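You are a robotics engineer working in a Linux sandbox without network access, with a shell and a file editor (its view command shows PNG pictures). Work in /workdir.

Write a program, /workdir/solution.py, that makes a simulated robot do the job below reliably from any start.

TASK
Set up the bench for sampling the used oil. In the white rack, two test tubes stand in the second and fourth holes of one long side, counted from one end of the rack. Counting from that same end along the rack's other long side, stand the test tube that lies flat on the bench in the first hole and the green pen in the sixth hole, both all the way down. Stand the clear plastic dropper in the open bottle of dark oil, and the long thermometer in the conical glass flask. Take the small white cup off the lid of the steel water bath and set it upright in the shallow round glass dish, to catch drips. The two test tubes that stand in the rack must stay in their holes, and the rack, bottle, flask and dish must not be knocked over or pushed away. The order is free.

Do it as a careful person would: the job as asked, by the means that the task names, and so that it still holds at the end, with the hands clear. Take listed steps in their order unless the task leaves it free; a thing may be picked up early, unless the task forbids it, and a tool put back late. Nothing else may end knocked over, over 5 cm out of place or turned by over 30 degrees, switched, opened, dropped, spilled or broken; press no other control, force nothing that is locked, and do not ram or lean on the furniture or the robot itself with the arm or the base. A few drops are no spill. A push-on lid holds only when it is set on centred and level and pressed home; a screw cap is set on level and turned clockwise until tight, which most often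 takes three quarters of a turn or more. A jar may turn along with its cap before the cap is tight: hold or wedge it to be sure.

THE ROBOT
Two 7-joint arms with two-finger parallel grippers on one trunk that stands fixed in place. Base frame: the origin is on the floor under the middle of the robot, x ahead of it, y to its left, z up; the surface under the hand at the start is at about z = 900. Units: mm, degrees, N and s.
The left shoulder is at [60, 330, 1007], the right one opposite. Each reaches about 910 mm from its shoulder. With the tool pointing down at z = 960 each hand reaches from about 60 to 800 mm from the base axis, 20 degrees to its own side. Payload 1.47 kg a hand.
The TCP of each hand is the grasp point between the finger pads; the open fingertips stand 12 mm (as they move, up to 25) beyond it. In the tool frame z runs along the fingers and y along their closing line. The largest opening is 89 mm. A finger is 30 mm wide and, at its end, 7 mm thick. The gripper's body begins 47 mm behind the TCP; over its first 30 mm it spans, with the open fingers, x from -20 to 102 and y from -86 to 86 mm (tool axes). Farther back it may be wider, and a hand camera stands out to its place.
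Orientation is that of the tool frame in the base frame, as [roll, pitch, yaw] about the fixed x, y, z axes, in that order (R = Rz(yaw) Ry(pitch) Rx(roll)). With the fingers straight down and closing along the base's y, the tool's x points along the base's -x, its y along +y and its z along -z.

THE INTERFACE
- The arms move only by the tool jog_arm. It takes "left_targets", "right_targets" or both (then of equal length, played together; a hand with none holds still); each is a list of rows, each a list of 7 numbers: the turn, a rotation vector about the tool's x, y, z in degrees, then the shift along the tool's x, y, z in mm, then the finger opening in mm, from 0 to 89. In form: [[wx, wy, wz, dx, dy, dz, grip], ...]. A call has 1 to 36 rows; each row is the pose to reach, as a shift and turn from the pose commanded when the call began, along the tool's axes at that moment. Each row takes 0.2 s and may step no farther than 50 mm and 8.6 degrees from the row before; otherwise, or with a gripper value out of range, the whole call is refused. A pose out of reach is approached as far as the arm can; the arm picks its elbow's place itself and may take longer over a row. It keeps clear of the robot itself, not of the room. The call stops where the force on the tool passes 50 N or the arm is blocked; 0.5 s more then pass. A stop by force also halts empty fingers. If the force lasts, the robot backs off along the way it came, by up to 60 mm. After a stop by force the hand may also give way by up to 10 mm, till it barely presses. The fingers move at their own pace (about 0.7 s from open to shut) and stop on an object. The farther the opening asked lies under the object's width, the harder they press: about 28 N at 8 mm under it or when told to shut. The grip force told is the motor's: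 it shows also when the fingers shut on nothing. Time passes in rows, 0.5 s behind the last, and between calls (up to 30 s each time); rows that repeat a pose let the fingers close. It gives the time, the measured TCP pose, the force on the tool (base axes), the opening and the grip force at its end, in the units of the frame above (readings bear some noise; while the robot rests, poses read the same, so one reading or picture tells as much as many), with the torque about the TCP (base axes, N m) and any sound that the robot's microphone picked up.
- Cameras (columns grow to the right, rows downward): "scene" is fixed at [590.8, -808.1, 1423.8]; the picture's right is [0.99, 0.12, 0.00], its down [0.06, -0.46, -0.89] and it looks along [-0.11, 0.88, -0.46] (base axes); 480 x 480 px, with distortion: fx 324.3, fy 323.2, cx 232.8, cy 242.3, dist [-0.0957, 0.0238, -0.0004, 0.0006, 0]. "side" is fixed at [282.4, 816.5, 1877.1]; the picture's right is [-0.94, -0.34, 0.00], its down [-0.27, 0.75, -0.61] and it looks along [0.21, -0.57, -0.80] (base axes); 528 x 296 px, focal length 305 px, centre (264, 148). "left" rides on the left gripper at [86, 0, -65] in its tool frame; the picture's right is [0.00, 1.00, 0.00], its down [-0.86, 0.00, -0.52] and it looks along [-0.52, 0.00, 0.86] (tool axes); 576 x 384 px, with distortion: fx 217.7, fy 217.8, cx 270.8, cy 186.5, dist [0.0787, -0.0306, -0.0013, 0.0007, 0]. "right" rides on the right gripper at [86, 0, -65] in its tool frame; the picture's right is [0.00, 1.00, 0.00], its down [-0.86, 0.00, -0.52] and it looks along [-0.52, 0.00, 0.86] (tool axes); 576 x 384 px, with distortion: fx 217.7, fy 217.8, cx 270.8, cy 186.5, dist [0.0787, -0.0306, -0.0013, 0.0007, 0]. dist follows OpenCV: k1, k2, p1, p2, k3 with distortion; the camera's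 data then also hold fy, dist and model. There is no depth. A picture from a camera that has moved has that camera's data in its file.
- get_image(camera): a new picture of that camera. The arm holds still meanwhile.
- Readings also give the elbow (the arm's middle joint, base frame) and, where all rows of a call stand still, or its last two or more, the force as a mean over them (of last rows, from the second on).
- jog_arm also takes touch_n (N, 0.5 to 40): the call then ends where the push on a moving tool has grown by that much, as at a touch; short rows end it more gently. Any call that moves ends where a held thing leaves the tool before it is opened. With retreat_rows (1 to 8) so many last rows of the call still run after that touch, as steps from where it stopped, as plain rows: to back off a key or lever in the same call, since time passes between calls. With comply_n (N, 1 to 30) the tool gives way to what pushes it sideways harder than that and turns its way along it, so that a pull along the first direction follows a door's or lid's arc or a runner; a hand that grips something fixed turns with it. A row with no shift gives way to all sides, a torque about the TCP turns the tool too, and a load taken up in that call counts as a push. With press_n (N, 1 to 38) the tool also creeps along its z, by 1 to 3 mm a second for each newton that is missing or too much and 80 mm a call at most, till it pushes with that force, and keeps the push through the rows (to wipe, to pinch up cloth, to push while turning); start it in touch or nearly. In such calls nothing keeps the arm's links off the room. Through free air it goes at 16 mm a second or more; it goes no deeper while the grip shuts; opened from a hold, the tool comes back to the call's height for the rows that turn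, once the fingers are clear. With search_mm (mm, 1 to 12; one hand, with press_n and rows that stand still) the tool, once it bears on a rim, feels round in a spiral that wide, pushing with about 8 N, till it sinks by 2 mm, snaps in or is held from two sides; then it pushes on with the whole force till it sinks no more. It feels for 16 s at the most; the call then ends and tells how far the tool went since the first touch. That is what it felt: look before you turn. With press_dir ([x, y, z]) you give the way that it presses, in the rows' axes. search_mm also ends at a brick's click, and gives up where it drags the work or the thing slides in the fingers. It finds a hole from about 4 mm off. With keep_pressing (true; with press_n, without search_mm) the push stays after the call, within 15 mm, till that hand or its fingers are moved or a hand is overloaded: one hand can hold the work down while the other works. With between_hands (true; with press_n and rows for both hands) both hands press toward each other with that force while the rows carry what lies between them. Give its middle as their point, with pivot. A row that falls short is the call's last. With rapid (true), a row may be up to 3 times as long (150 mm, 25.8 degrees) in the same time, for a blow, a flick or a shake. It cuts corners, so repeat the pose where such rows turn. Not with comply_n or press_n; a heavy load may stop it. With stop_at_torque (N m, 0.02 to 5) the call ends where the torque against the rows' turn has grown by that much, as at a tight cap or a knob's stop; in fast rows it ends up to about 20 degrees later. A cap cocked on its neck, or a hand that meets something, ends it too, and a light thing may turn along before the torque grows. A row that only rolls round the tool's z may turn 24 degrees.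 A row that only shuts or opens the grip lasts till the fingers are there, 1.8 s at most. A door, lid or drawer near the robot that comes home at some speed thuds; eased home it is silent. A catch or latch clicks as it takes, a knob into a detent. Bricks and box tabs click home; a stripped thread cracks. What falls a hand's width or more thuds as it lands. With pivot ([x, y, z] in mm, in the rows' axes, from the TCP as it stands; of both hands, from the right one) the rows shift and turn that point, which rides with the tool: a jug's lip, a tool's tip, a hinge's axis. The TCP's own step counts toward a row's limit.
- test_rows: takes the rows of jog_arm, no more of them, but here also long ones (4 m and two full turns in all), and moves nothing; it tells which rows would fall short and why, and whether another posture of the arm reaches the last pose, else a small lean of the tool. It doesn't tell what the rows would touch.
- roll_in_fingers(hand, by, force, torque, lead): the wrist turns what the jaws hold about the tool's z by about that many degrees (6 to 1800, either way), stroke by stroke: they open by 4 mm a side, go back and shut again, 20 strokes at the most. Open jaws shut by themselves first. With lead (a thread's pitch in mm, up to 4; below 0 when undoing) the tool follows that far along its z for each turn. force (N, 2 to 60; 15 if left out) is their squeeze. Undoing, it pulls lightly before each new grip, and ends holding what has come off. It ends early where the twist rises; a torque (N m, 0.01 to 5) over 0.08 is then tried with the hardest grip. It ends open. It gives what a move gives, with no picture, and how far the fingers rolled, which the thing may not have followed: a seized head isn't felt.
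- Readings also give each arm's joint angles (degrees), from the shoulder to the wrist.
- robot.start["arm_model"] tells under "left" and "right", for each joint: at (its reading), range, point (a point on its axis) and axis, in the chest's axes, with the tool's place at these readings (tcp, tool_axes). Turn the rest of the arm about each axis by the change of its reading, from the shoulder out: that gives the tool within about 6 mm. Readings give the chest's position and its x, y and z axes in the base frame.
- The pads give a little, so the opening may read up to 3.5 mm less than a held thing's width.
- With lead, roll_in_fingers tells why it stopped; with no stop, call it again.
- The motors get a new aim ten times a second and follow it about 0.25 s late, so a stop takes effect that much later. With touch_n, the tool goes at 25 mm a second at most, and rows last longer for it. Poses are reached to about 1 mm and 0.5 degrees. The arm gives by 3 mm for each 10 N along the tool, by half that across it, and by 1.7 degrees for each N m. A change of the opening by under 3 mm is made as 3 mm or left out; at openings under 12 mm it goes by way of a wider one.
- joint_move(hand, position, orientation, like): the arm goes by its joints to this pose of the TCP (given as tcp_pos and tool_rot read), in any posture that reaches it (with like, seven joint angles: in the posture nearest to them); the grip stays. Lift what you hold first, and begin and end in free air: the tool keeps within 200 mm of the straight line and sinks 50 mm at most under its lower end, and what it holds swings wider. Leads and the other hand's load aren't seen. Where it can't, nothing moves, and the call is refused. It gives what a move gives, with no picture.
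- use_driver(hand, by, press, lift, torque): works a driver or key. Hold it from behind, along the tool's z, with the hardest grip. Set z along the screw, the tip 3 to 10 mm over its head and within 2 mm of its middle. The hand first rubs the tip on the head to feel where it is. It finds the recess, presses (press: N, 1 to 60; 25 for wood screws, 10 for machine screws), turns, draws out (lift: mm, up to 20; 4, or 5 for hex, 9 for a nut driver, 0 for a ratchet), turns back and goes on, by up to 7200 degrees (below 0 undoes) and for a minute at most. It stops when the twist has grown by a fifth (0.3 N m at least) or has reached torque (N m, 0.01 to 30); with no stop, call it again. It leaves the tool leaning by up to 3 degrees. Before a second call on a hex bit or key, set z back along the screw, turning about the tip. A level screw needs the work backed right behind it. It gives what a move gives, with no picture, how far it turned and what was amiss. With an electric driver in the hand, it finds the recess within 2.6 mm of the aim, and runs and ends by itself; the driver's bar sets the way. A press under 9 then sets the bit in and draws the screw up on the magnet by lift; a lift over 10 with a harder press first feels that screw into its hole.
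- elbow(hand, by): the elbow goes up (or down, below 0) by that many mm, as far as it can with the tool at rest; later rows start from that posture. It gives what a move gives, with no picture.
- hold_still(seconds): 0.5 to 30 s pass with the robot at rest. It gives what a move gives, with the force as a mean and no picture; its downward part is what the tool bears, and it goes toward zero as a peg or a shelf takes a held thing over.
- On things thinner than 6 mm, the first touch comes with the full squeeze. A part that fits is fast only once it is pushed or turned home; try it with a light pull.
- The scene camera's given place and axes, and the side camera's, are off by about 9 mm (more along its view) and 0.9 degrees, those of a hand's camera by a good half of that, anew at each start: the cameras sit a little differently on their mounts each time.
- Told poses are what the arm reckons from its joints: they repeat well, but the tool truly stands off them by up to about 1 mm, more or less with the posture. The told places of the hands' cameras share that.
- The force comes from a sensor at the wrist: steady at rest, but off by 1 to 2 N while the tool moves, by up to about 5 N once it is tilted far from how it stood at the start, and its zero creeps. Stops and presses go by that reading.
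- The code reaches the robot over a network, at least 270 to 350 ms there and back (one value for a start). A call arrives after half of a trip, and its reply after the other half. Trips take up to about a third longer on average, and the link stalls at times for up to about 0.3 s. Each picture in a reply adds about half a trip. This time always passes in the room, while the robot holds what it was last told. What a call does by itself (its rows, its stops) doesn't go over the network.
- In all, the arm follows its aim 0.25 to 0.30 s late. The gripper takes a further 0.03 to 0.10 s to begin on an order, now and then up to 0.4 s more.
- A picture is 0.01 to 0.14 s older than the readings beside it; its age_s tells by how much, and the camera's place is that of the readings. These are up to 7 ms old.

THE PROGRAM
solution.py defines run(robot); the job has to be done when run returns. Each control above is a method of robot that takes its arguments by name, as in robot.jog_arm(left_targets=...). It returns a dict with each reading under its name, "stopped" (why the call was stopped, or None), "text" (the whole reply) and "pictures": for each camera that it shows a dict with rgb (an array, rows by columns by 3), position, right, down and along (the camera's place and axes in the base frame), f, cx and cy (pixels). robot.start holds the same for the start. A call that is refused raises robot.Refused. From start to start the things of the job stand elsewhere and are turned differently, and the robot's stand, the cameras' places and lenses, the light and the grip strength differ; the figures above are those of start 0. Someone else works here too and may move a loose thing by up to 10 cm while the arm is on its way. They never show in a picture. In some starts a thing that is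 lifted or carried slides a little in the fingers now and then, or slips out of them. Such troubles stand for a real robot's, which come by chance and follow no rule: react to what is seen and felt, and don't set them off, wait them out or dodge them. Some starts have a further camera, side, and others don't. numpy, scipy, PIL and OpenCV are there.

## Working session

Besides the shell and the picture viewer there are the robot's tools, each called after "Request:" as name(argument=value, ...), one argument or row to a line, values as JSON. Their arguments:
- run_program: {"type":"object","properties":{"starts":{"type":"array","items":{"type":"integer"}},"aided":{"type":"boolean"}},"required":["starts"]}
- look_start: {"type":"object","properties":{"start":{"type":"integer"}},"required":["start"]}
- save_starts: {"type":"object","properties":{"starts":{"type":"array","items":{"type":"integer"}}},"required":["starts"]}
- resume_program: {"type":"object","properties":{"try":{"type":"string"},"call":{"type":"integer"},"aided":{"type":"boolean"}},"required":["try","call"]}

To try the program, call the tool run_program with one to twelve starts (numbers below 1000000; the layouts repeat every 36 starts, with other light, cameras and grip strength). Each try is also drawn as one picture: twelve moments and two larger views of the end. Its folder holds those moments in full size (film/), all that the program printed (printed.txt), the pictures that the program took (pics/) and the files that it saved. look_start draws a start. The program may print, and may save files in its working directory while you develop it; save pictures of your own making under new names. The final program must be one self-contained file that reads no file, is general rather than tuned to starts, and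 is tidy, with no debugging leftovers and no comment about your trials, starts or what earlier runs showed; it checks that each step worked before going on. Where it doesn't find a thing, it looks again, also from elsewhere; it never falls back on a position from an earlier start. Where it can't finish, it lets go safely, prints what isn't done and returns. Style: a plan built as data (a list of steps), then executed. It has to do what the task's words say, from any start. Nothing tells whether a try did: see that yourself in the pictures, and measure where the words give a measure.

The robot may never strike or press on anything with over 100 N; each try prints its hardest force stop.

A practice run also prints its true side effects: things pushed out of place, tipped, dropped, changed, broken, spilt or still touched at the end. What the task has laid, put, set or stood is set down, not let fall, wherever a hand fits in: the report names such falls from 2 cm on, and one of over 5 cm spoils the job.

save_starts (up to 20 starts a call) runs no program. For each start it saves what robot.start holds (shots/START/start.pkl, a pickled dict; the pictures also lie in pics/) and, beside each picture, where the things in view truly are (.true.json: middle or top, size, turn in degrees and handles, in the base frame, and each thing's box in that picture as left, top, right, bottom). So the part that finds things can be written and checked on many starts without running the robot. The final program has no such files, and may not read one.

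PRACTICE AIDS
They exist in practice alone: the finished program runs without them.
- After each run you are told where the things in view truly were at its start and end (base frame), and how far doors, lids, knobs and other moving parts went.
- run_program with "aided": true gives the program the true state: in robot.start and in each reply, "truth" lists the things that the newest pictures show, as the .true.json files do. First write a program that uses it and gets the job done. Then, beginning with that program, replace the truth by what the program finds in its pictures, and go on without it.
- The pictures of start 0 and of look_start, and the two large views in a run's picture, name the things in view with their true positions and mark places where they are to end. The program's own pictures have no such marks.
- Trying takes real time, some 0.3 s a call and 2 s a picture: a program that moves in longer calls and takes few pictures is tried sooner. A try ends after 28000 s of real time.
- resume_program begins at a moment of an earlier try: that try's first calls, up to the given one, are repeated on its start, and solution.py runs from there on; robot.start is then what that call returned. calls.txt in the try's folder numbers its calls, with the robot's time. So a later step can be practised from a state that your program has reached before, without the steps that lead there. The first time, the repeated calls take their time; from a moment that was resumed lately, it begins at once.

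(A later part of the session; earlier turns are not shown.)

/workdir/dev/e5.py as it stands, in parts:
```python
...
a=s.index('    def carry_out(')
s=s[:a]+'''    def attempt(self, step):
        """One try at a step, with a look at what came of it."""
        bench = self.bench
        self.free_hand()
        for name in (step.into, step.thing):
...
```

View /workdir/dev/a.png

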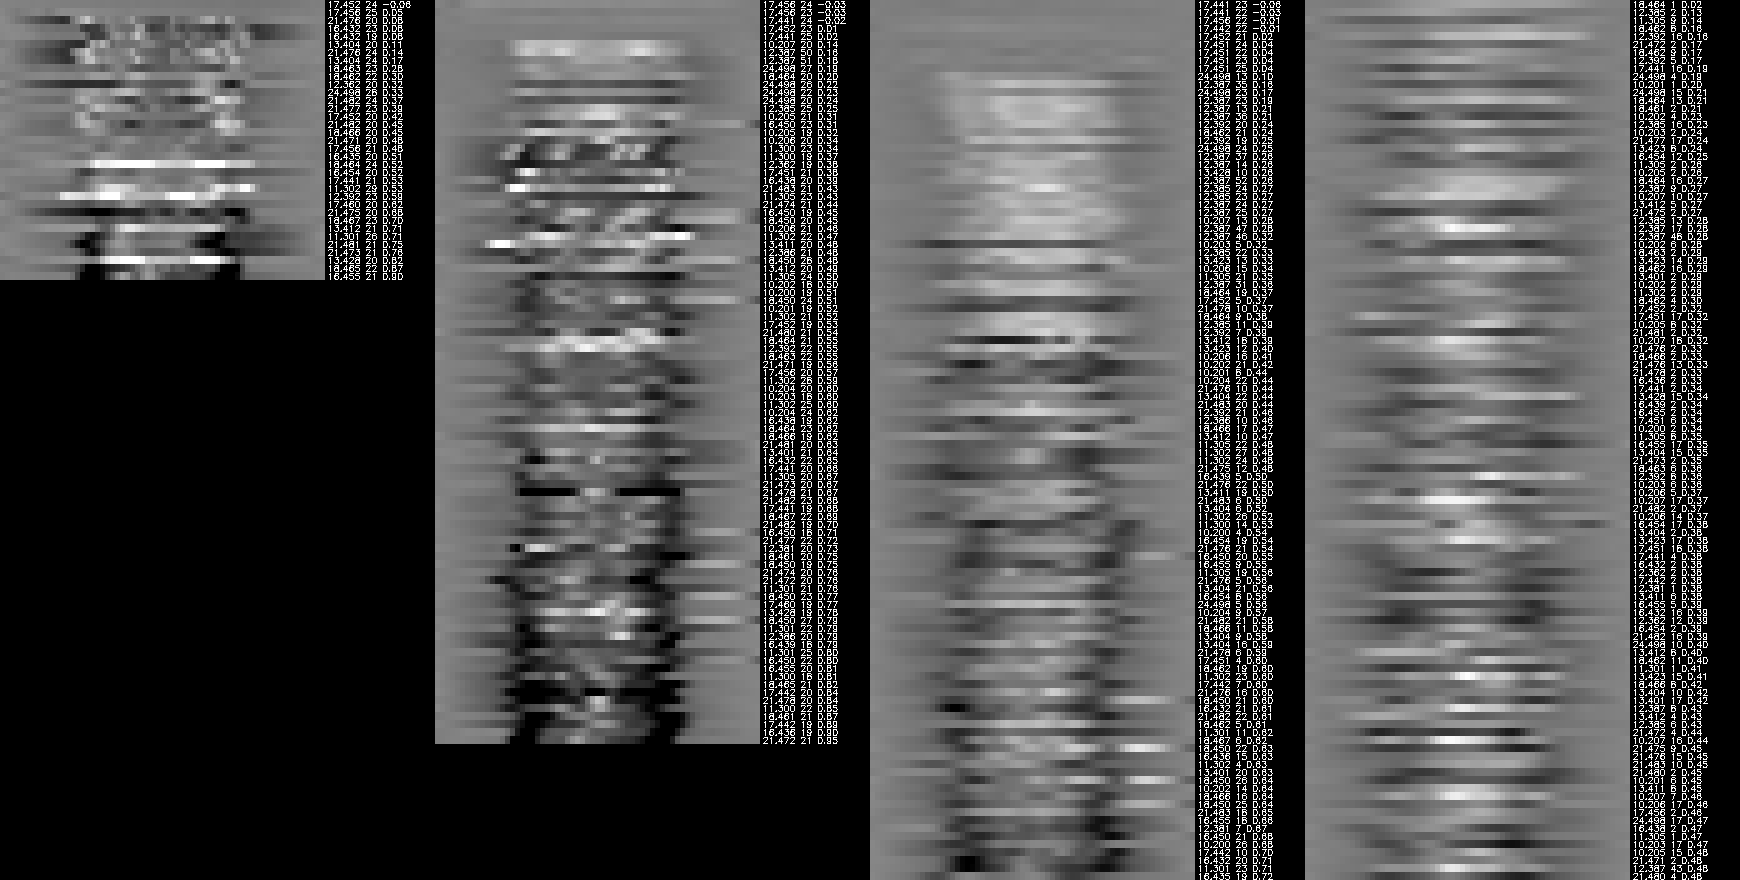

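```bash
cd /workdir; cmp solution.py dev/bak/solution_v2.py && echo same; wc -l solution.py; ls runs | tail -30; cat dev/pv.py
```

```text
same
2408 solution.py
021_start476
021_start477
021_start478
021_start480
021_start481
021_start482
021_start483
022_start484
022_start485
022_start486
022_start487
022_start488
022_start489
022_start490
022_start491
022_start492
022_start493
023_start494
023_start495
023_start496
023_start497
023_start498
023_start499
023_start501
023_start502
023_start503
023_start504
023_start505
023_start572
024_start498
import cv2,glob,sys,os,numpy as np
# pv.py "[(run,start,from,to),...]" cols scale
ims=[]
for r,s,a,b in eval(sys.argv[1]):
    for f in sorted(glob.glob(f'/workdir/runs/{r:03d}_start{s}/pics/*.png')):
        n=int(os.path.basename(f)[:3])
        if a<=n<=b and ('left' in f or 'right' in f):
            im=cv2.resize(cv2.imread(f),None,fx=float(sys.argv[3]),fy=float(sys.argv[3]),interpolation=cv2.INTER_AREA);cv2.putText(im,f'{s} {os.path.basename(f)[:5]}',(3,14),0,.5,(0,0,255),1);ims.append(im)
c=int(sys.argv[2])
while len(ims)%c: ims.append(0*ims[0])
cv2.imwrite('/workdir/dev/a.png',np.vstack([np.hstack(ims[i:i+c]) for i in range(0,len(ims),c)]))
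```

```bash
cd /workdir; for r in 022_start484 022_start486 023_start505 023_start501; do echo == $r; ls runs/$r; grep -n -B4 -A4 hold_still runs/$r/calls.txt | cut -c1-200; done
```

```text
== 022_start484
calls.txt
film
film.png
pics
printed.txt
solution.py
144-144 286.1 s jog_arm
145-145 288.0 s jog_arm
146-146 289.7 s jog_arm
147-147 291.4 s jog_arm
148:148 293.3 s hold_still
149-149 295.2 s jog_arm
150-150 296.9 s joint_move
151-151 298.3 s joint_move
152-152 299.7 s joint_move
== 022_start486
calls.txt
film
film.png
pics
printed.txt
solution.py
288-288 558.4 s jog_arm
289-289 560.2 s jog_arm
290-290 561.8 s jog_arm
291-291 563.8 s jog_arm
292:292 565.6 s hold_still
293-293 567.5 s jog_arm
294-294 569.4 s joint_move
295-295 571.2 s joint_move
296-296 572.9 s joint_move
== 023_start505
calls.txt
film
film.png
pics
printed.txt
solution.py
162-162 339.9 s jog_arm
163-163 342.0 s jog_arm
164-164 343.9 s jog_arm
165-165 345.9 s jog_arm
166:166 347.8 s hold_still
167-167 349.7 s jog_arm
168-168 351.5 s joint_move
169-169 353.1 s joint_move
170-170 354.8 s joint_move
== 023_start501
calls.txt
film
film.png
pics
printed.txt
solution.py
190-190 358.4 s jog_arm
191-191 360.3 s jog_arm
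192-192 362.2 s jog_arm
193-193 364.6 s jog_arm
194:194 366.4 s hold_still
195-195 368.3 s jog_arm
196-196 370.2 s joint_move
197-197 371.7 s joint_move
198-198 372.0 s get_image
--
316-316 590.2 s joint_move
317-317 591.5 s joint_move
318-318 591.8 s get_image
319-319 593.6 s jog_arm
320:320 595.5 s hold_still
321-321 597.6 s joint_move
322-322 599.2 s joint_move
323-323 600.7 s joint_move
324-324 602.1 s joint_move
```

```bash
cd /workdir; for r in 022_start484 022_start486 023_start505 023_start501; do echo == $r; grep -n get_image runs/$r/calls.txt | awk -F: '{print $2}' | awk '{printf "%s(%s) ", $1,$2}'; echo; ls runs/$r/pics | grep png | tr '\n' ' '; echo; done
```

```text
== 022_start484
10(20.5) 13(24.4) 16(28.5) 19(32.7) 23(38.0) 26(41.8) 32(50.0) 35(53.5) 42(65.1) 54(83.5) 66(103.4) 74(118.4) 81(130.1) 85(147.2) 89(182.7) 97(199.7) 99(202.6) 108(218.3) 117(231.7) 130(262.9) 133(267.5) 135(270.8) 141(281.6) 143(284.5) 153(300.1) 157(306.1) 162(314.2) 164(316.6) 170(326.6) 172(329.7) 181(344.7) 189(357.3) 201(383.5) 204(387.4) 210(399.2) 212(402.4) 221(418.1) 224(423.3) 235(449.0) 241(458.6) 246(469.2) 248(471.0) 257(487.2) 259(489.8) 265(503.0) 271(512.2) 278(533.7) 280(536.8) 290(555.7) 294(562.0) 305(591.6) 
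000_left.png 000_right.png 000_scene.png 000_side.png 013_left.png 017_left.png 021_left.png 024_left.png 029_left.png 033_left.png 040_left.png 044_left.png 053_left.png 068_left.png 083_right.png 093_left.png 102_left.png 107_left.png 112_left.png 121_left.png 124_left.png 134_left.png 144_left.png 159_left.png 162_left.png 165_left.png 171_left.png 173_left.png 184_left.png 189_left.png 194_left.png 196_left.png 203_left.png 205_left.png 215_left.png 224_left.png 237_left.png 240_left.png 247_left.png 249_left.png 259_left.png 262_left.png 274_left.png 280_left.png 286_left.png 288_left.png 297_left.png 300_left.png 306_left.png 312_left.png 320_left.png 322_left.png 333_left.png 337_left.png 349_left.png 
== 022_start486
8(14.1) 13(21.5) 15(23.6) 22(33.4) 25(37.4) 28(41.7) 31(46.2) 34(50.0) 38(54.7) 40(56.5) 43(60.7) 47(66.0) 52(74.1) 65(92.6) 68(96.5) 79(143.3) 85(168.9) 96(194.8) 98(198.2) 107(213.4) 111(219.4) 124(247.6) 127(251.8) 130(256.3) 142(288.6) 144(291.2) 164(328.6) 166(331.2) 176(347.6) 180(355.5) 189(376.7) 193(385.6) 195(388.9) 204(404.8) 209(411.5) 219(436.1) 228(447.8) 231(452.1) 235(459.9) 237(461.6) 246(477.2) 249(482.1) 256(496.1) 265(516.8) 267(519.7) 273(529.7) 276(534.9) 285(554.1) 287(557.0) 298(575.0) 302(581.0) 311(600.8) 313(603.5) 325(624.1) 329(628.9) 340(657.4) 
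000_left.png 000_right.png 000_scene.png 000_side.png 010_left.png 016_left.png 018_left.png 027_right.png 031_right.png 035_right.png 038_right.png 042_right.png 047_right.png 049_right.png 053_right.png 058_right.png 064_right.png 080_left.png 084_left.png 097_right.png 105_right.png 118_left.png 120_left.png 131_left.png 135_left.png 150_left.png 154_left.png 157_left.png 171_right.png 173_right.png 195_right.png 197_right.png 208_right.png 213_right.png 223_right.png 227_right.png 229_right.png 239_right.png 244_right.png 255_right.png 265_left.png 268_left.png 272_left.png 274_left.png 284_left.png 287_left.png 295_left.png 304_right.png 307_right.png 313_right.png 316_right.png 326_right.png 328_right.png 339_right.png 344_right.png 353_right.png 355_right.png 368_right.png 372_right.png 384_right.png 
== 023_start505
12(21.4) 15(25.6) 23(38.7) 32(53.2) 36(58.7) 39(62.0) 41(65.2) 45(71.0) 49(76.9) 56(88.7) 62(101.1) 70(115.6) 83(137.5) 86(141.8) 91(180.2) 95(209.4) 110(240.5) 112(243.2) 123(264.1) 129(272.4) 141(299.7) 148(310.6) 152(316.9) 159(335.3) 161(338.3) 171(355.2) 176(363.2) 179(368.1) 185(383.9) 187(386.7) 197(404.8) 202(412.2) 211(433.0) 214(437.5) 219(451.1) 221(453.9) 230(469.4) 234(476.8) 241(496.7) 249(509.3) 254(519.1) 256(521.2) 266(538.8) 268(542.0) 274(555.4) 280(564.2) 293(592.0) 295(595.8) 304(613.1) 310(623.0) 321(651.6) 
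000_left.png 000_right.png 000_scene.png 000_side.png 015_left.png 019_left.png 029_left.png 041_right.png 046_right.png 049_right.png 052_right.png 057_right.png 062_right.png 071_right.png 079_right.png 089_right.png 105_left.png 109_left.png 115_left.png 120_left.png 137_right.png 140_right.png 152_right.png 159_right.png 172_right.png 180_right.png 184_right.png 192_right.png 194_right.png 205_right.png 210_right.png 214_right.png 220_right.png 223_right.png 233_right.png 239_right.png 249_right.png 252_right.png 257_right.png 260_right.png 269_right.png 273_right.png 281_right.png 290_left.png 295_left.png 297_left.png 308_left.png 310_left.png 316_left.png 323_left.png 336_right.png 339_right.png 348_right.png 354_right.png 366_right.png 
== 023_start501
12(21.3) 16(26.2) 18(28.0) 21(31.7) 26(38.8) 35(52.7) 38(56.2) 41(59.6) 45(64.7) 49(71.5) 53(79.8) 58(87.0) 68(103.7) 72(109.9) 75(143.6) 78(148.9) 92(180.0) 94(183.8) 103(199.1) 109(209.0) 119(231.3) 123(237.1) 127(243.1) 133(254.7) 135(257.4) 144(274.8) 149(283.0) 161(308.5) 164(312.1) 170(323.7) 172(326.4) 176(333.2) 180(340.3) 187(354.2) 189(357.0) 198(372.0) 202(378.3) 207(386.2) 212(395.1) 214(397.8) 224(416.4) 229(424.8) 242(453.4) 252(468.8) 256(474.2) 260(480.3) 262(482.1) 272(500.2) 277(507.9) 285(523.2) 296(539.7) 302(564.0) 304(566.8) 314(585.5) 318(591.8) 333(616.9) 340(636.0) 342(639.6) 353(658.2) 357(665.1) 366(691.3) 
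000_left.png 000_right.png 000_scene.png 000_side.png 015_left.png 020_left.png 022_left.png 026_left.png 032_left.png 044_right.png 048_right.png 051_right.png 056_right.png 061_right.png 066_right.png 073_right.png 086_left.png 091_left.png 095_left.png 098_left.png 115_right.png 117_right.png 128_right.png 135_right.png 147_right.png 151_right.png 155_right.png 162_right.png 164_right.png 174_right.png 180_right.png 194_right.png 197_right.png 203_right.png 206_right.png 210_right.png 214_right.png 222_right.png 224_right.png 234_right.png 238_right.png 244_right.png 249_right.png 251_right.png 262_right.png 267_right.png 281_right.png 292_left.png 296_left.png 300_left.png 303_left.png 313_left.png 319_left.png 327_left.png 339_right.png 345_right.png 348_right.png 358_right.png 362_right.png 378_right.png 386_right.png 388_right.png 399_right.png 404_right.png 413_right.png 
```

```bash
cd /workdir; sed -n 1,420p solution.py
```

```text
"""Sets up the bench for sampling the used oil.

The job is PLAN, at the end of this file. The hands' cameras find the bench and the things on it; each step then
takes its thing, carries it round all that is known to be in the way, feels it down into its place, and looks
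whether it stands there. After a setback the thing is looked for again and the step is tried anew.
"""
import warnings
from contextlib import suppress
from copy import copy
from dataclasses import dataclass
from functools import lru_cache
from itertools import product

import cv2
import numpy as np
from scipy import ndimage
from scipy.optimize import least_squares
from scipy.spatial.transform import Rotation


# ---------------------------------------------------------------- geometry and kinematics

UP = np.array([0.0, 0.0, 1.0])
HANDS = ('left', 'right')
OTHER = {'left': 'right', 'right': 'left'}
SHOULDER = {'left': np.array([60.0, 330.0, 1007.0]), 'right': np.array([60.0, -330.0, 1007.0])}
LINKS = ((0, 0, 0), (-90, 0, 0), (90, 0, 293), (90, 52.5, 0), (90, 77.5, 342.5), (90, 0, 0), (-90, 76, 97))
FLANGE_TO_TCP = 149.8
JOINT_SIGN = {'left': np.array([-1, 1, -1, -1, -1, 1, -1.0]), 'right': np.array([1, 1, 1, -1, 1, 1, 1.0])}
JOINT_ZERO = np.array([0, 0, 0, 180, 0, 0, 0.0])
JOINT_LOW = np.array([-175, -116, -175, 24, -175, -95, -175.0])
JOINT_HIGH = np.array([175, 118, 175, 165, 175, 178, 175.0])


def unit(v):
    v = np.asarray(v, float)
    return v / np.maximum(np.linalg.norm(v, axis=-1, keepdims=True), 1e-12)


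def heading(degrees):
    a = np.radians(degrees)
    return np.stack([np.cos(a), np.sin(a), np.zeros_like(a)], -1)


def bearing(v):
    return float(np.degrees(np.arctan2(v[1], v[0])))


def wrap(degrees):
    return (np.asarray(degrees) + 180.0) % 360.0 - 180.0


def turn(axis, degrees):
    return Rotation.from_rotvec(unit(axis) * np.radians(degrees)).as_matrix()


def pose(rotation, position):
    m = np.eye(4)
    m[:3, :3], m[:3, 3] = rotation, position
    return m


def tool_axes(x, z):
    return np.stack([x, np.cross(z, x), z], 1)


def shifted(m, by):
    return pose(m[:3, :3], m[:3, 3] + by)


def apply(m, points):
    return np.asarray(points, float) @ m[:3, :3].T + m[:3, 3]


def pose_gap(a, b):
    """Distance and angle between two poses."""
    angle = Rotation.from_matrix(a[:3, :3].T @ b[:3, :3]).magnitude()
    return float(np.linalg.norm(a[:3, 3] - b[:3, 3])), float(np.degrees(angle))


def link_matrix(index, theta):
    alpha, a, d = LINKS[index]
    ca, sa = np.cos(np.radians(alpha)), np.sin(np.radians(alpha))
    c, s = np.cos(theta), np.sin(theta)
    m = np.zeros(np.shape(theta) + (4, 4))
    m[..., 0, 0], m[..., 0, 1], m[..., 0, 3] = c, -s, a
    m[..., 1, 0], m[..., 1, 1], m[..., 1, 2], m[..., 1, 3] = s * ca, c * ca, -sa, -sa * d
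    m[..., 2, 0], m[..., 2, 1], m[..., 2, 2], m[..., 2, 3] = s * sa, c * sa, ca, ca * d
    m[..., 3, 3] = 1.0
    return m


def link_frames(hand, joints):
    """Frames of the seven links and of the tool, for joint readings of shape (..., 7)."""
    theta = np.radians(np.asarray(joints, float) * JOINT_SIGN[hand] + JOINT_ZERO)
    m = pose(np.eye(3), SHOULDER[hand])
    frames = []
    for i in range(7):
        m = m @ link_matrix(i, theta[..., i])
        frames.append(m)
    frames.append(m @ pose(np.eye(3), [0, 0, FLANGE_TO_TCP]))
    return np.stack(frames, -3)


def postures(hand, tool, step=4.0):
    """All postures that put the tool at this pose, sampled along the last joint."""
    t7 = np.radians(np.arange(-174.0, 174.1, step))
    f6 = tool @ pose(np.eye(3), [0, 0, -FLANGE_TO_TCP]) @ np.linalg.inv(link_matrix(6, t7))
    u6 = np.einsum('nji,nj->ni', f6[:, :3, :3], SHOULDER[hand] - f6[:, :3, 3])
    upper, fore = np.array([-52.5, -293.0]), np.array([77.5, -342.5])
    lu, lf = np.linalg.norm(upper), np.linalg.norm(fore)
    cosine = (lu ** 2 + lf ** 2 - (u6 ** 2).sum(1)) / (2 * lu * lf)
    start = np.arctan2(upper[1], upper[0])
    t4 = np.arccos(np.clip(cosine, -1, 1)) + start - np.arctan2(fore[1], fore[0])
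    ax, az = lu * np.cos(start - t4) - fore[0], fore[1] - lu * np.sin(start - t4)
    sine = az / np.maximum(np.hypot(u6[:, 0], u6[:, 1]), 1e-9)
    ok = (np.abs(cosine) < 1) & (np.abs(sine) < 1)
    if not ok.any():
        return np.zeros((0, 7))
    t7, f6, u6, t4, ax, sine = (x[ok] for x in (t7, f6, u6, t4, ax, sine))
    found = []
    for branch in (np.arcsin(sine), np.pi - np.arcsin(sine)):
        t6 = branch - np.arctan2(u6[:, 1], u6[:, 0])
        t5 = np.arctan2(0 * ax, ax) - np.arctan2(-u6[:, 2], np.cos(t6) * u6[:, 0] - np.sin(t6) * u6[:, 1])
        r = f6[:, :3, :3] @ (link_matrix(3, t4) @ link_matrix(4, t5) @ link_matrix(5, t6))[:, :3, :3].swapaxes(1, 2)
        t1, t3 = np.arctan2(r[:, 1, 2], r[:, 0, 2]), np.arctan2(r[:, 2, 1], -r[:, 2, 0])
        t2 = np.arccos(np.clip(r[:, 2, 2], -1, 1))
        found.append(np.stack([t1, t2, t3, t4, t5, t6, t7], 1))
        found.append(np.stack([t1 + np.pi, -t2, t3 + np.pi, t4, t5, t6, t7], 1))
    joints = wrap((np.degrees(np.concatenate(found)) - JOINT_ZERO) * JOINT_SIGN[hand])
    return joints[joint_margin(joints) > 0]


def joint_margin(joints):
    return np.minimum(joints - JOINT_LOW, JOINT_HIGH - joints).min(-1)


def follow(hand, joints, tools):
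    """Least-motion tracking of tool poses from postures (n, 7): gives (n, poses, 7) and who kept up."""
    q = np.array(joints, float)
    track, ok = [], np.ones(len(q), bool)
    for tool in tools:
        for _ in range(4):
            f = link_frames(hand, q)
            tcp = f[:, 7, :3, 3]
            spin = Rotation.from_matrix(tool[:3, :3] @ f[:, 7, :3, :3].swapaxes(1, 2)).as_rotvec()
            miss = np.concatenate([tool[:3, 3] - tcp, 300 * spin], 1)
            axes = f[:, :7, :3, 2] * JOINT_SIGN[hand][:, None]
            jac = np.concatenate([np.cross(axes, tcp[:, None] - f[:, :7, :3, 3]), 300 * axes], 2)
            gain = np.linalg.solve(jac.swapaxes(1, 2) @ jac + 25 * np.eye(6), miss[..., None])
            q = q + np.clip(np.degrees(jac @ gain)[..., 0], -12, 12)
        ok &= (np.linalg.norm(miss, axis=1) < 1.0) & (joint_margin(q) > 0)
        track.append(q)
    return np.stack(track, 1), ok


def between(a, b, mm=25.0, degrees=6.0):
    """Poses on the straight way from a (left out) to b."""
    distance, angle = pose_gap(a, b)
    n = max(1, int(np.ceil(max(distance / mm, angle / degrees))))
    spin = Rotation.from_matrix(a[:3, :3].T @ b[:3, :3]).as_rotvec()
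    return [pose(a[:3, :3] @ Rotation.from_rotvec(spin * k / n).as_matrix(),
                 a[:3, 3] + (b[:3, 3] - a[:3, 3]) * k / n) for k in range(1, n + 1)]


def along(corners, mm=25.0, degrees=6.0):
    """Poses on the straight ways from corner to corner, the first one included."""
    return [corners[0]] + [p for a, b in zip(corners, corners[1:]) for p in between(a, b, mm, degrees)]


# ---------------------------------------------------------------- what the arms must keep clear of

def beads(a, b, radius, end_radius=None, spacing=0.6):
    """Spheres (x, y, z, r) strung from a to b."""
    end_radius = radius if end_radius is None else end_radius
    n = 1 + int(np.ceil(np.linalg.norm(np.subtract(b, a)) / (spacing * min(radius, end_radius))))
    return np.linspace([*a, radius], [*b, end_radius], n)


ARM_SPHERES = (
    (0, beads((0, 0, -260), (0, 0, 0), 58, spacing=1.0)),
    (1, np.concatenate([beads((0, 0, 0), (0, 0, 80), 54), beads((0, 0, 80), (0, -120, 65), 54),
                        beads((0, -130, 0), (0, -200, 0), 50)])),
    (2, beads((0, 0, -80), (52, 0, 0), 52)),
    (3, np.concatenate([beads((0, 0, 0), (0, 0, 85), 50), beads((0, 0, 85), (77, -80, 80), 48),
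                        beads((77, -100, 0), (77, -200, 0), 45)])),
    (4, np.concatenate([beads((0, 0, -130), (0, 50, -50), 42), beads((0, 50, -50), (0, 50, 0), 43)])),
    (5, np.concatenate([beads((0, 0, 0), (76, -15, 0), 45), beads((76, -15, 0), (76, 85, 0), 41),
                        [[45, 35, 0, 40]]])),
)
LINK_SPHERES = {'right': ARM_SPHERES,
                'left': tuple((i, s * ([1, 1, -1, 1] if i % 2 else [1, -1, 1, 1])) for i, s in ARM_SPHERES)}


def fingertip(opening):
    """How far the fingertips stand beyond the TCP."""
    return 25.3 - 13.1 * (abs(opening - 20.0) / 69.0) ** 2.2


BODY_SPHERES = np.concatenate([
    beads((0, -29, -68), (0, 29, -68), 24), beads((0, -23, -95), (0, 23, -95), 31),
    beads((0, -15, -125), (0, 15, -125), 38), beads((40, 0, -130), (90, 0, -90), 11, spacing=1.5),
    [[95, 0, -82, 26], [-43, 0, -100, 27], [0, 45, -160, 15], [0, -45, -160, 15]]])


@lru_cache(maxsize=None)
def hand_spheres(opening):
    """The gripper with its camera and fingers, in the tool frame."""
    parts = [BODY_SPHERES]
    half, tip = opening / 2, fingertip(opening)
    for side in (-1, 1):
        parts += [beads((-11, side * (half + 3.5), tip - 4), (11, side * (half + 3.5), tip - 4), 4, spacing=2)]
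        parts += [beads((x, side * (half + 7), tip - 17), (x, side * (half + 8), tip - 48), 8, spacing=1.4)
                  for x in (-7, 7)]
        parts += [beads((0, side * (half + 15), tip - 56), (0, side * (48 + 0.55 * half), -50), 15, spacing=1.2),
                  [[0, side * (42 + 0.3 * half), -66, 16]]]
    return np.concatenate(parts)


def arm_spheres(hand, joints):
    """Spheres of the arm's links for postures (n, 7), shape (n, m, 4), and the tool poses."""
    frames = link_frames(hand, joints)
    return np.concatenate([placed(frames[:, i], s) for i, s in LINK_SPHERES[hand]], 1), frames[:, 7]


def placed(frames, spheres):
    """Spheres carried by frames (n, 4, 4)."""
    out = np.empty((len(frames), len(spheres), 4))
    out[..., :3] = spheres[:, :3] @ frames[:, :3, :3].swapaxes(1, 2) + frames[:, None, :3, 3]
    out[..., 3] = spheres[:, 3]
    return out


class Box:
    def __init__(self, frame, low, high):
        self.inverse = np.linalg.inv(frame)
        self.middle, self.half = np.add(high, low) / 2, np.subtract(high, low) / 2

    def distance(self, points):
        d = np.abs(apply(self.inverse, points) - self.middle) - self.half
        return np.linalg.norm(np.maximum(d, 0), axis=-1) + np.minimum(d.max(-1), 0)


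class Capsule:
    def __init__(self, a, b, radius):
        self.a, self.span, self.radius = np.array(a, float), np.subtract(b, a), radius

    def distance(self, points):
        d = points - self.a
        t = np.clip(d @ self.span / max(self.span @ self.span, 1e-9), 0, 1)
        return np.linalg.norm(d - t[..., None] * self.span, axis=-1) - self.radius


class Column:
    """An upright cylinder."""

    def __init__(self, centre, radius, top):
        self.centre, self.radius, self.top = np.array(centre[:2], float), radius, top

    def distance(self, points):
        side = np.linalg.norm(points[..., :2] - self.centre, axis=-1) - self.radius
        above = points[..., 2] - self.top
        return np.hypot(np.maximum(side, 0), np.maximum(above, 0)) + np.minimum(np.maximum(side, above), 0)


def gap(spheres, solids):
    """Least distance from each set of spheres (..., m, 4) to the solids."""
    least = np.full(spheres.shape[:-2], 1e3)
    points = np.ascontiguousarray(spheres[..., :3])
    for solid in solids:
        least = np.minimum(least, (solid.distance(points) - spheres[..., 3]).min(-1))
    return least


def mutual_gap(a, b):
    """Least distance between sets of spheres (n, i, 4) and (n, j, 4) or (j, 4)."""
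    pa, pb = a[..., :3], b[..., :3]
    square = (pa ** 2).sum(-1)[..., :, None] + (pb ** 2).sum(-1)[..., None, :] - 2 * pa @ pb.swapaxes(-1, -2)
    return (np.sqrt(np.maximum(square, 0)) - a[..., :, None, 3] - b[..., None, :, 3]).min((-1, -2))


TRUNK = [Box(np.eye(4), (-140, -440, 0), (170, 440, 745)), Capsule((-60, 0, 740), (-60, 0, 1480), 40),
         Box(np.eye(4), (-130, -110, 1430), (30, 110, 1560)), Box(np.eye(4), (-600, -900, 0), (-245, 900, 1800))]
NEAR_SHOULDER = sum(len(s) for i, s in ARM_SPHERES if i <= 2)
BEYOND_ELBOW = sum(len(s) for i, s in ARM_SPHERES if i <= 3)
BASE_COLUMN = len(ARM_SPHERES[0][1])
JOINT_SWEEP = np.array([12, 12, 8, 9, 4, 5, 2.5])  # about how many mm the hand moves for a degree of each joint
EASY_POSTURE = np.array([25, 5, 0, 85, 0, 50, 0])
EASY_RANGE = np.array([75, 55, 70, 70, 100, 100, 150])
LINK_ROOM = 18.0
ROUTE_ROOM = 32.0


class Space:
    """The room as one arm meets it, with a given opening and load."""

    def __init__(self, hand, solids, other_arm, opening, load=None):
        self.hand, self.solids, self.other_arm = hand, list(solids) + TRUNK, other_arm
        self.tool = hand_spheres(opening)
        if load is not None:
            self.tool = np.concatenate([self.tool, load])

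    def tool_gap(self, tools):
        return gap(placed(np.reshape(tools, (-1, 4, 4)), self.tool), self.solids)

    def link_gap(self, joints):
        links, tools = arm_spheres(self.hand, np.reshape(joints, (-1, 7)))
        tool = placed(tools, self.tool)
        moving = links[:, BASE_COLUMN:]
        own = mutual_gap(np.concatenate([links[:, BEYOND_ELBOW:], tool], 1), links[:, :NEAR_SHOULDER])
        own = np.minimum(own, mutual_gap(tool, links[:, NEAR_SHOULDER:BEYOND_ELBOW]))
        other = mutual_gap(np.concatenate([moving, tool], 1), self.other_arm)
        return np.minimum(gap(moving, self.solids), np.minimum(own + 10, other - 15))

    def gap(self, joints):
        joints = np.reshape(joints, (-1, 7))
        return np.minimum(self.link_gap(joints), self.tool_gap(link_frames(self.hand, joints)[:, 7]))

    def route(self, start, goal, rng, wary_of=()):
        """Postures to pass on the way to the goal (grown from both ends, then shortened), or None.

        It keeps clear of all that is known, and out of the solids in wary_of as far as its ends allow."""
        ends = np.array([start, goal])

        def room(joints):
            links, tools = arm_spheres(self.hand, joints)
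            whole = np.concatenate([links[:, NEAR_SHOULDER:], placed(tools, self.tool)], 1)
            return np.stack([self.gap(joints), gap(whole, wary_of) + ROUTE_ROOM], 1)

        end_room = room(ends) - [4, 12]

        def free(a, b):
            way = np.linspace(a, b, 2 + int(sweep(b - a) / 30))
            for part in (way[2::6], way):
                needed = np.minimum((end_room + 0.06 * sweep(part[:, None] - ends)[..., None]).min(1), ROUTE_ROOM)
                if len(part) and (room(part) < needed).any():
                    return False
            return True

        def grow(tree, aim, longest):
            nodes, parents = tree
            near = int(np.argmin(sweep(np.array(nodes) - aim)))
            step = aim - nodes[near]
            new = nodes[near] + step * min(1.0, longest / max(sweep(step), 1e-6))
            if not free(nodes[near], new):
                return None
            nodes.append(new)
            parents.append(near)
            return new

        def branch(tree):
            nodes, parents = tree
            chain, i = [], len(nodes) - 1
            while i >= 0:
                chain.append(nodes[i])
                i = parents[i]
            return chain

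        def shorten(way):
            for _ in range(3):
                way = [p for a, b in zip(way, way[1:]) for p in (a, (a + b) / 2)] + [way[-1]]
                short, i = [way[0]], 0
                while i < len(way) - 1:
                    i = next((j for j in range(len(way) - 1, i + 1, -1) if free(way[i], way[j])), i + 1)
                    short.append(way[i])
                way = short
            return way

        if free(start, goal):
            return [goal]
        trees = [([start], [-1]), ([goal], [-1])]
        for k in range(300 if wary_of else 1200):
            slack = 35 + k / 8
            aim = rng.uniform(np.maximum(ends.min(0) - slack, JOINT_LOW + 6),
                              np.minimum(ends.max(0) + slack, JOINT_HIGH - 6))
            new = grow(trees[k % 2], aim, rng.uniform(200, 700))
            if new is not None and grow(trees[1 - k % 2], new, 1e9) is not None:
                return shorten(branch(trees[0])[::-1] + branch(trees[1])[1:])[1:]
        return None

    def best_posture(self, now, ways, shunned=()):
        """Of ways (cost, corners, ...) the cheapest that the arm can track: (cost, first posture, way), or None."""
        best = None
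        for way in sorted(ways, key=lambda w: w[0]):
            if best is not None and way[0] + 8 > best[0]:
                break
            corners = way[1]
            q = postures(self.hand, corners[0], 7.0)
            q = q[joint_margin(q) > 4]
            for bad in shunned:
                q = q[np.abs(q - bad).max(1) > 20]
            if not len(q):
                continue
            cost = way[0] + posture_cost(q, now)
            keep = np.argsort(cost)[:40]
            q, cost = q[keep], cost[keep]
            room, margin = self.link_gap(q), joint_margin(q)
            keep = np.argsort(cost + tightness(room, margin))[:14]
            keep = keep[room[keep] > LINK_ROOM]
            if not len(keep) or (best is not None and (cost + tightness(room, margin))[keep].min() > best[0]):
                continue
            q, cost, room, margin = q[keep], cost[keep], room[keep], margin[keep]
            if len(corners) > 1:
                track, ok = follow(self.hand, q, along(corners, 40.0, 10.0)[1:])
                room = np.minimum(room, self.link_gap(track).reshape(len(q), -1).min(1))
                margin = np.where(ok, np.minimum(margin, joint_margin(track).min(1)), -1.0)
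            cost = np.where((room > LINK_ROOM) & (margin > 3), cost + tightness(room, margin), np.inf)
            if np.isfinite(cost.min()) and (best is None or cost.min() < best[0]):
                best = float(cost.min()), q[cost.argmin()], way
        return best


def sweep(change):
    """Roughly how far the hand moves for a change of the joints."""
    return (np.abs(change) * JOINT_SWEEP).sum(-1)


def posture_cost(joints, now):
    """Grows with the way from the present posture and with how contorted the arm is."""
    contortion = np.maximum(np.abs(joints - EASY_POSTURE) - EASY_RANGE, 0).sum(-1)
```

```bash
cd /workdir; python dev/pv.py "[(22,484,171,196),(22,486,339,355),(23,505,192,214)]" 4 0.75; python - <<'E'
import cv2
im=cv2.imread('/workdir/dev/a.png');print(im.shape)
E
```

```text
(1152, 1728, 3)
```

View /workdir/dev/a.png

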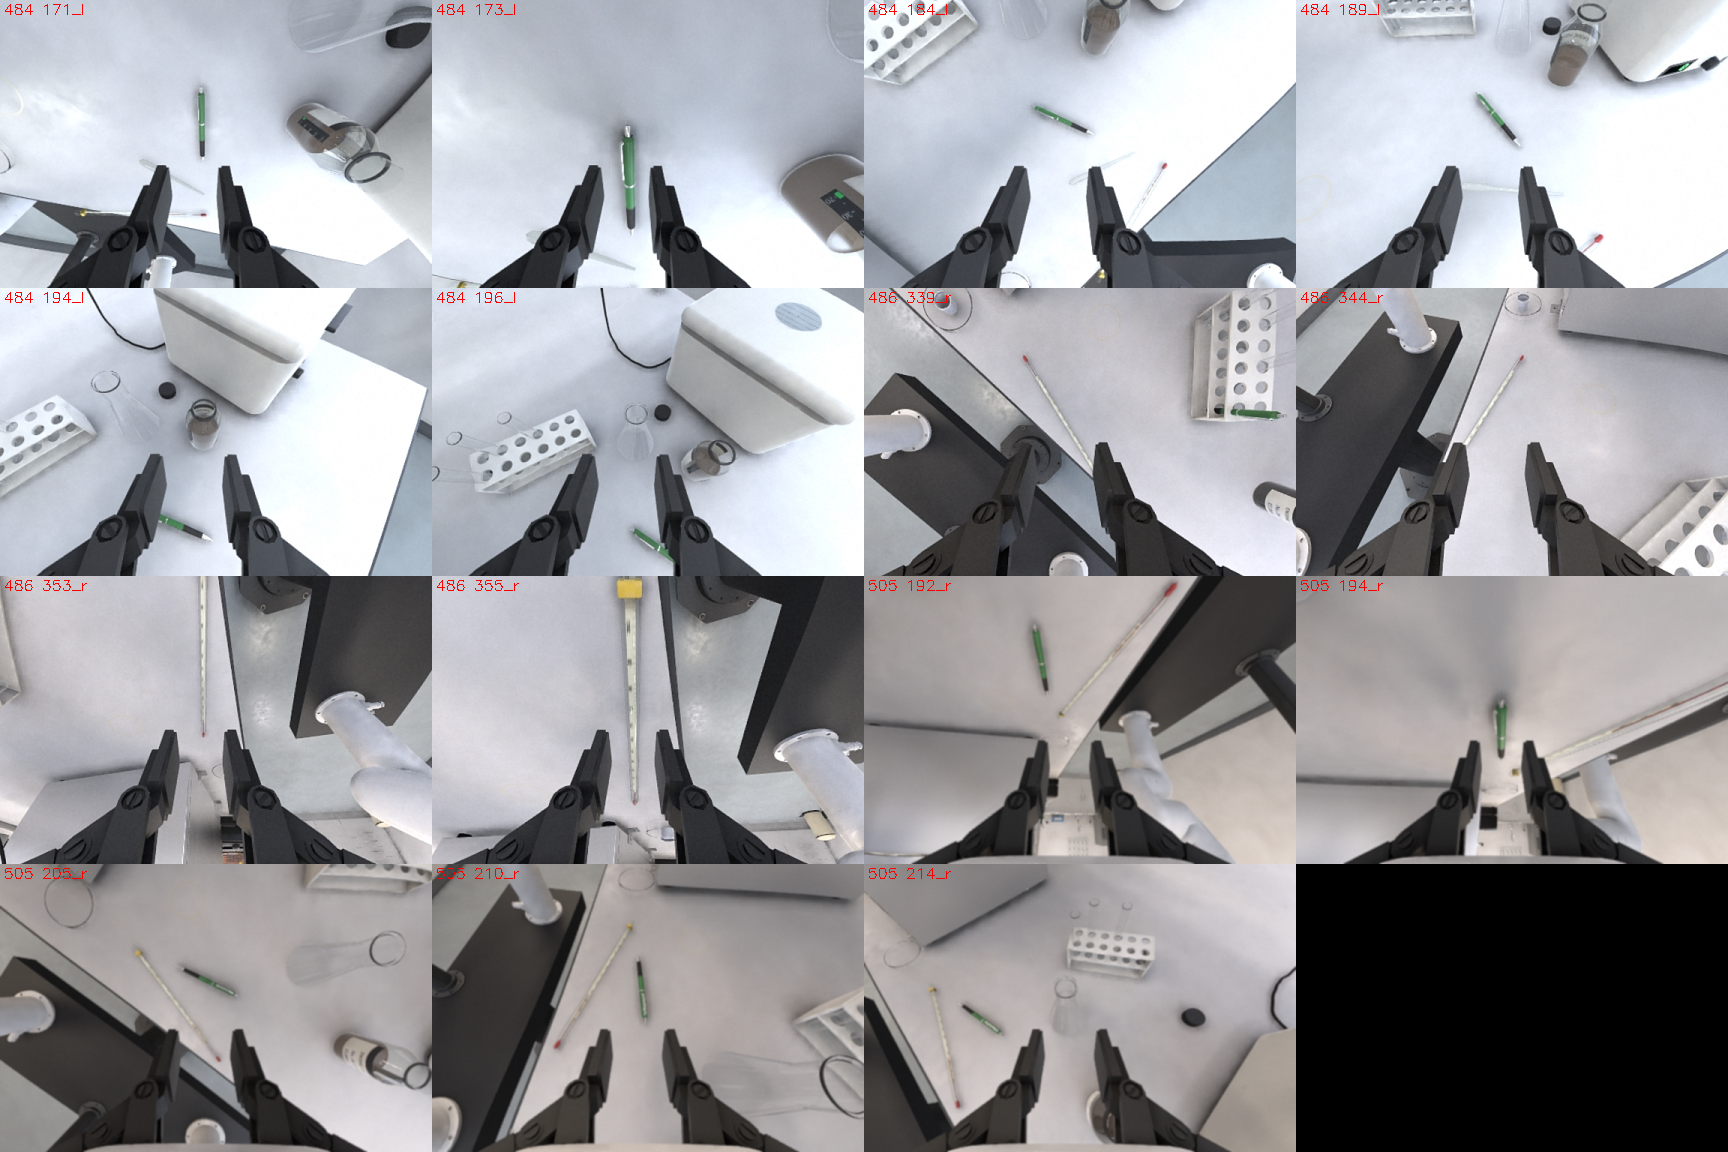

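```bash
cd /workdir; python dev/pv.py "[(23,501,222,244),(23,501,345,413)]" 4 0.75; sed -n 296,345p runs/023_start501/calls.txt | tr '\n' ';'
```

```text
296 539.7 s get_image;297 556.2 s jog_arm;298 558.1 s joint_move;299 559.9 s joint_move;300 561.7 s joint_move;301 563.6 s joint_move;302 564.0 s get_image;303 566.5 s jog_arm;304 566.8 s get_image;305 568.5 s jog_arm;306 570.4 s jog_arm;307 572.3 s jog_arm;308 575.6 s jog_arm;309 578.4 s joint_move;310 579.9 s joint_move;311 581.3 s joint_move;312 583.0 s joint_move;313 585.1 s joint_move;314 585.5 s get_image;315 588.7 s joint_move;316 590.2 s joint_move;317 591.5 s joint_move;318 591.8 s get_image;319 593.6 s jog_arm;320 595.5 s hold_still;321 597.6 s joint_move;322 599.2 s joint_move;323 600.7 s joint_move;324 602.1 s joint_move;325 604.5 s jog_arm;326 606.6 s jog_arm;327 608.1 s jog_arm;328 610.6 s jog_arm;329 612.3 s joint_move;330 613.7 s joint_move;331 615.1 s joint_move;332 616.6 s joint_move;333 616.9 s get_image;334 628.1 s jog_arm;335 630.0 s joint_move;336 631.5 s joint_move;337 633.1 s joint_move;338 634.6 s joint_move;339 635.7 s joint_move;340 636.0 s get_image;341 639.3 s jog_arm;342 639.6 s get_image;343 641.1 s jog_arm;344 642.9 s jog_arm;345 644.8 s jog_arm;
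```

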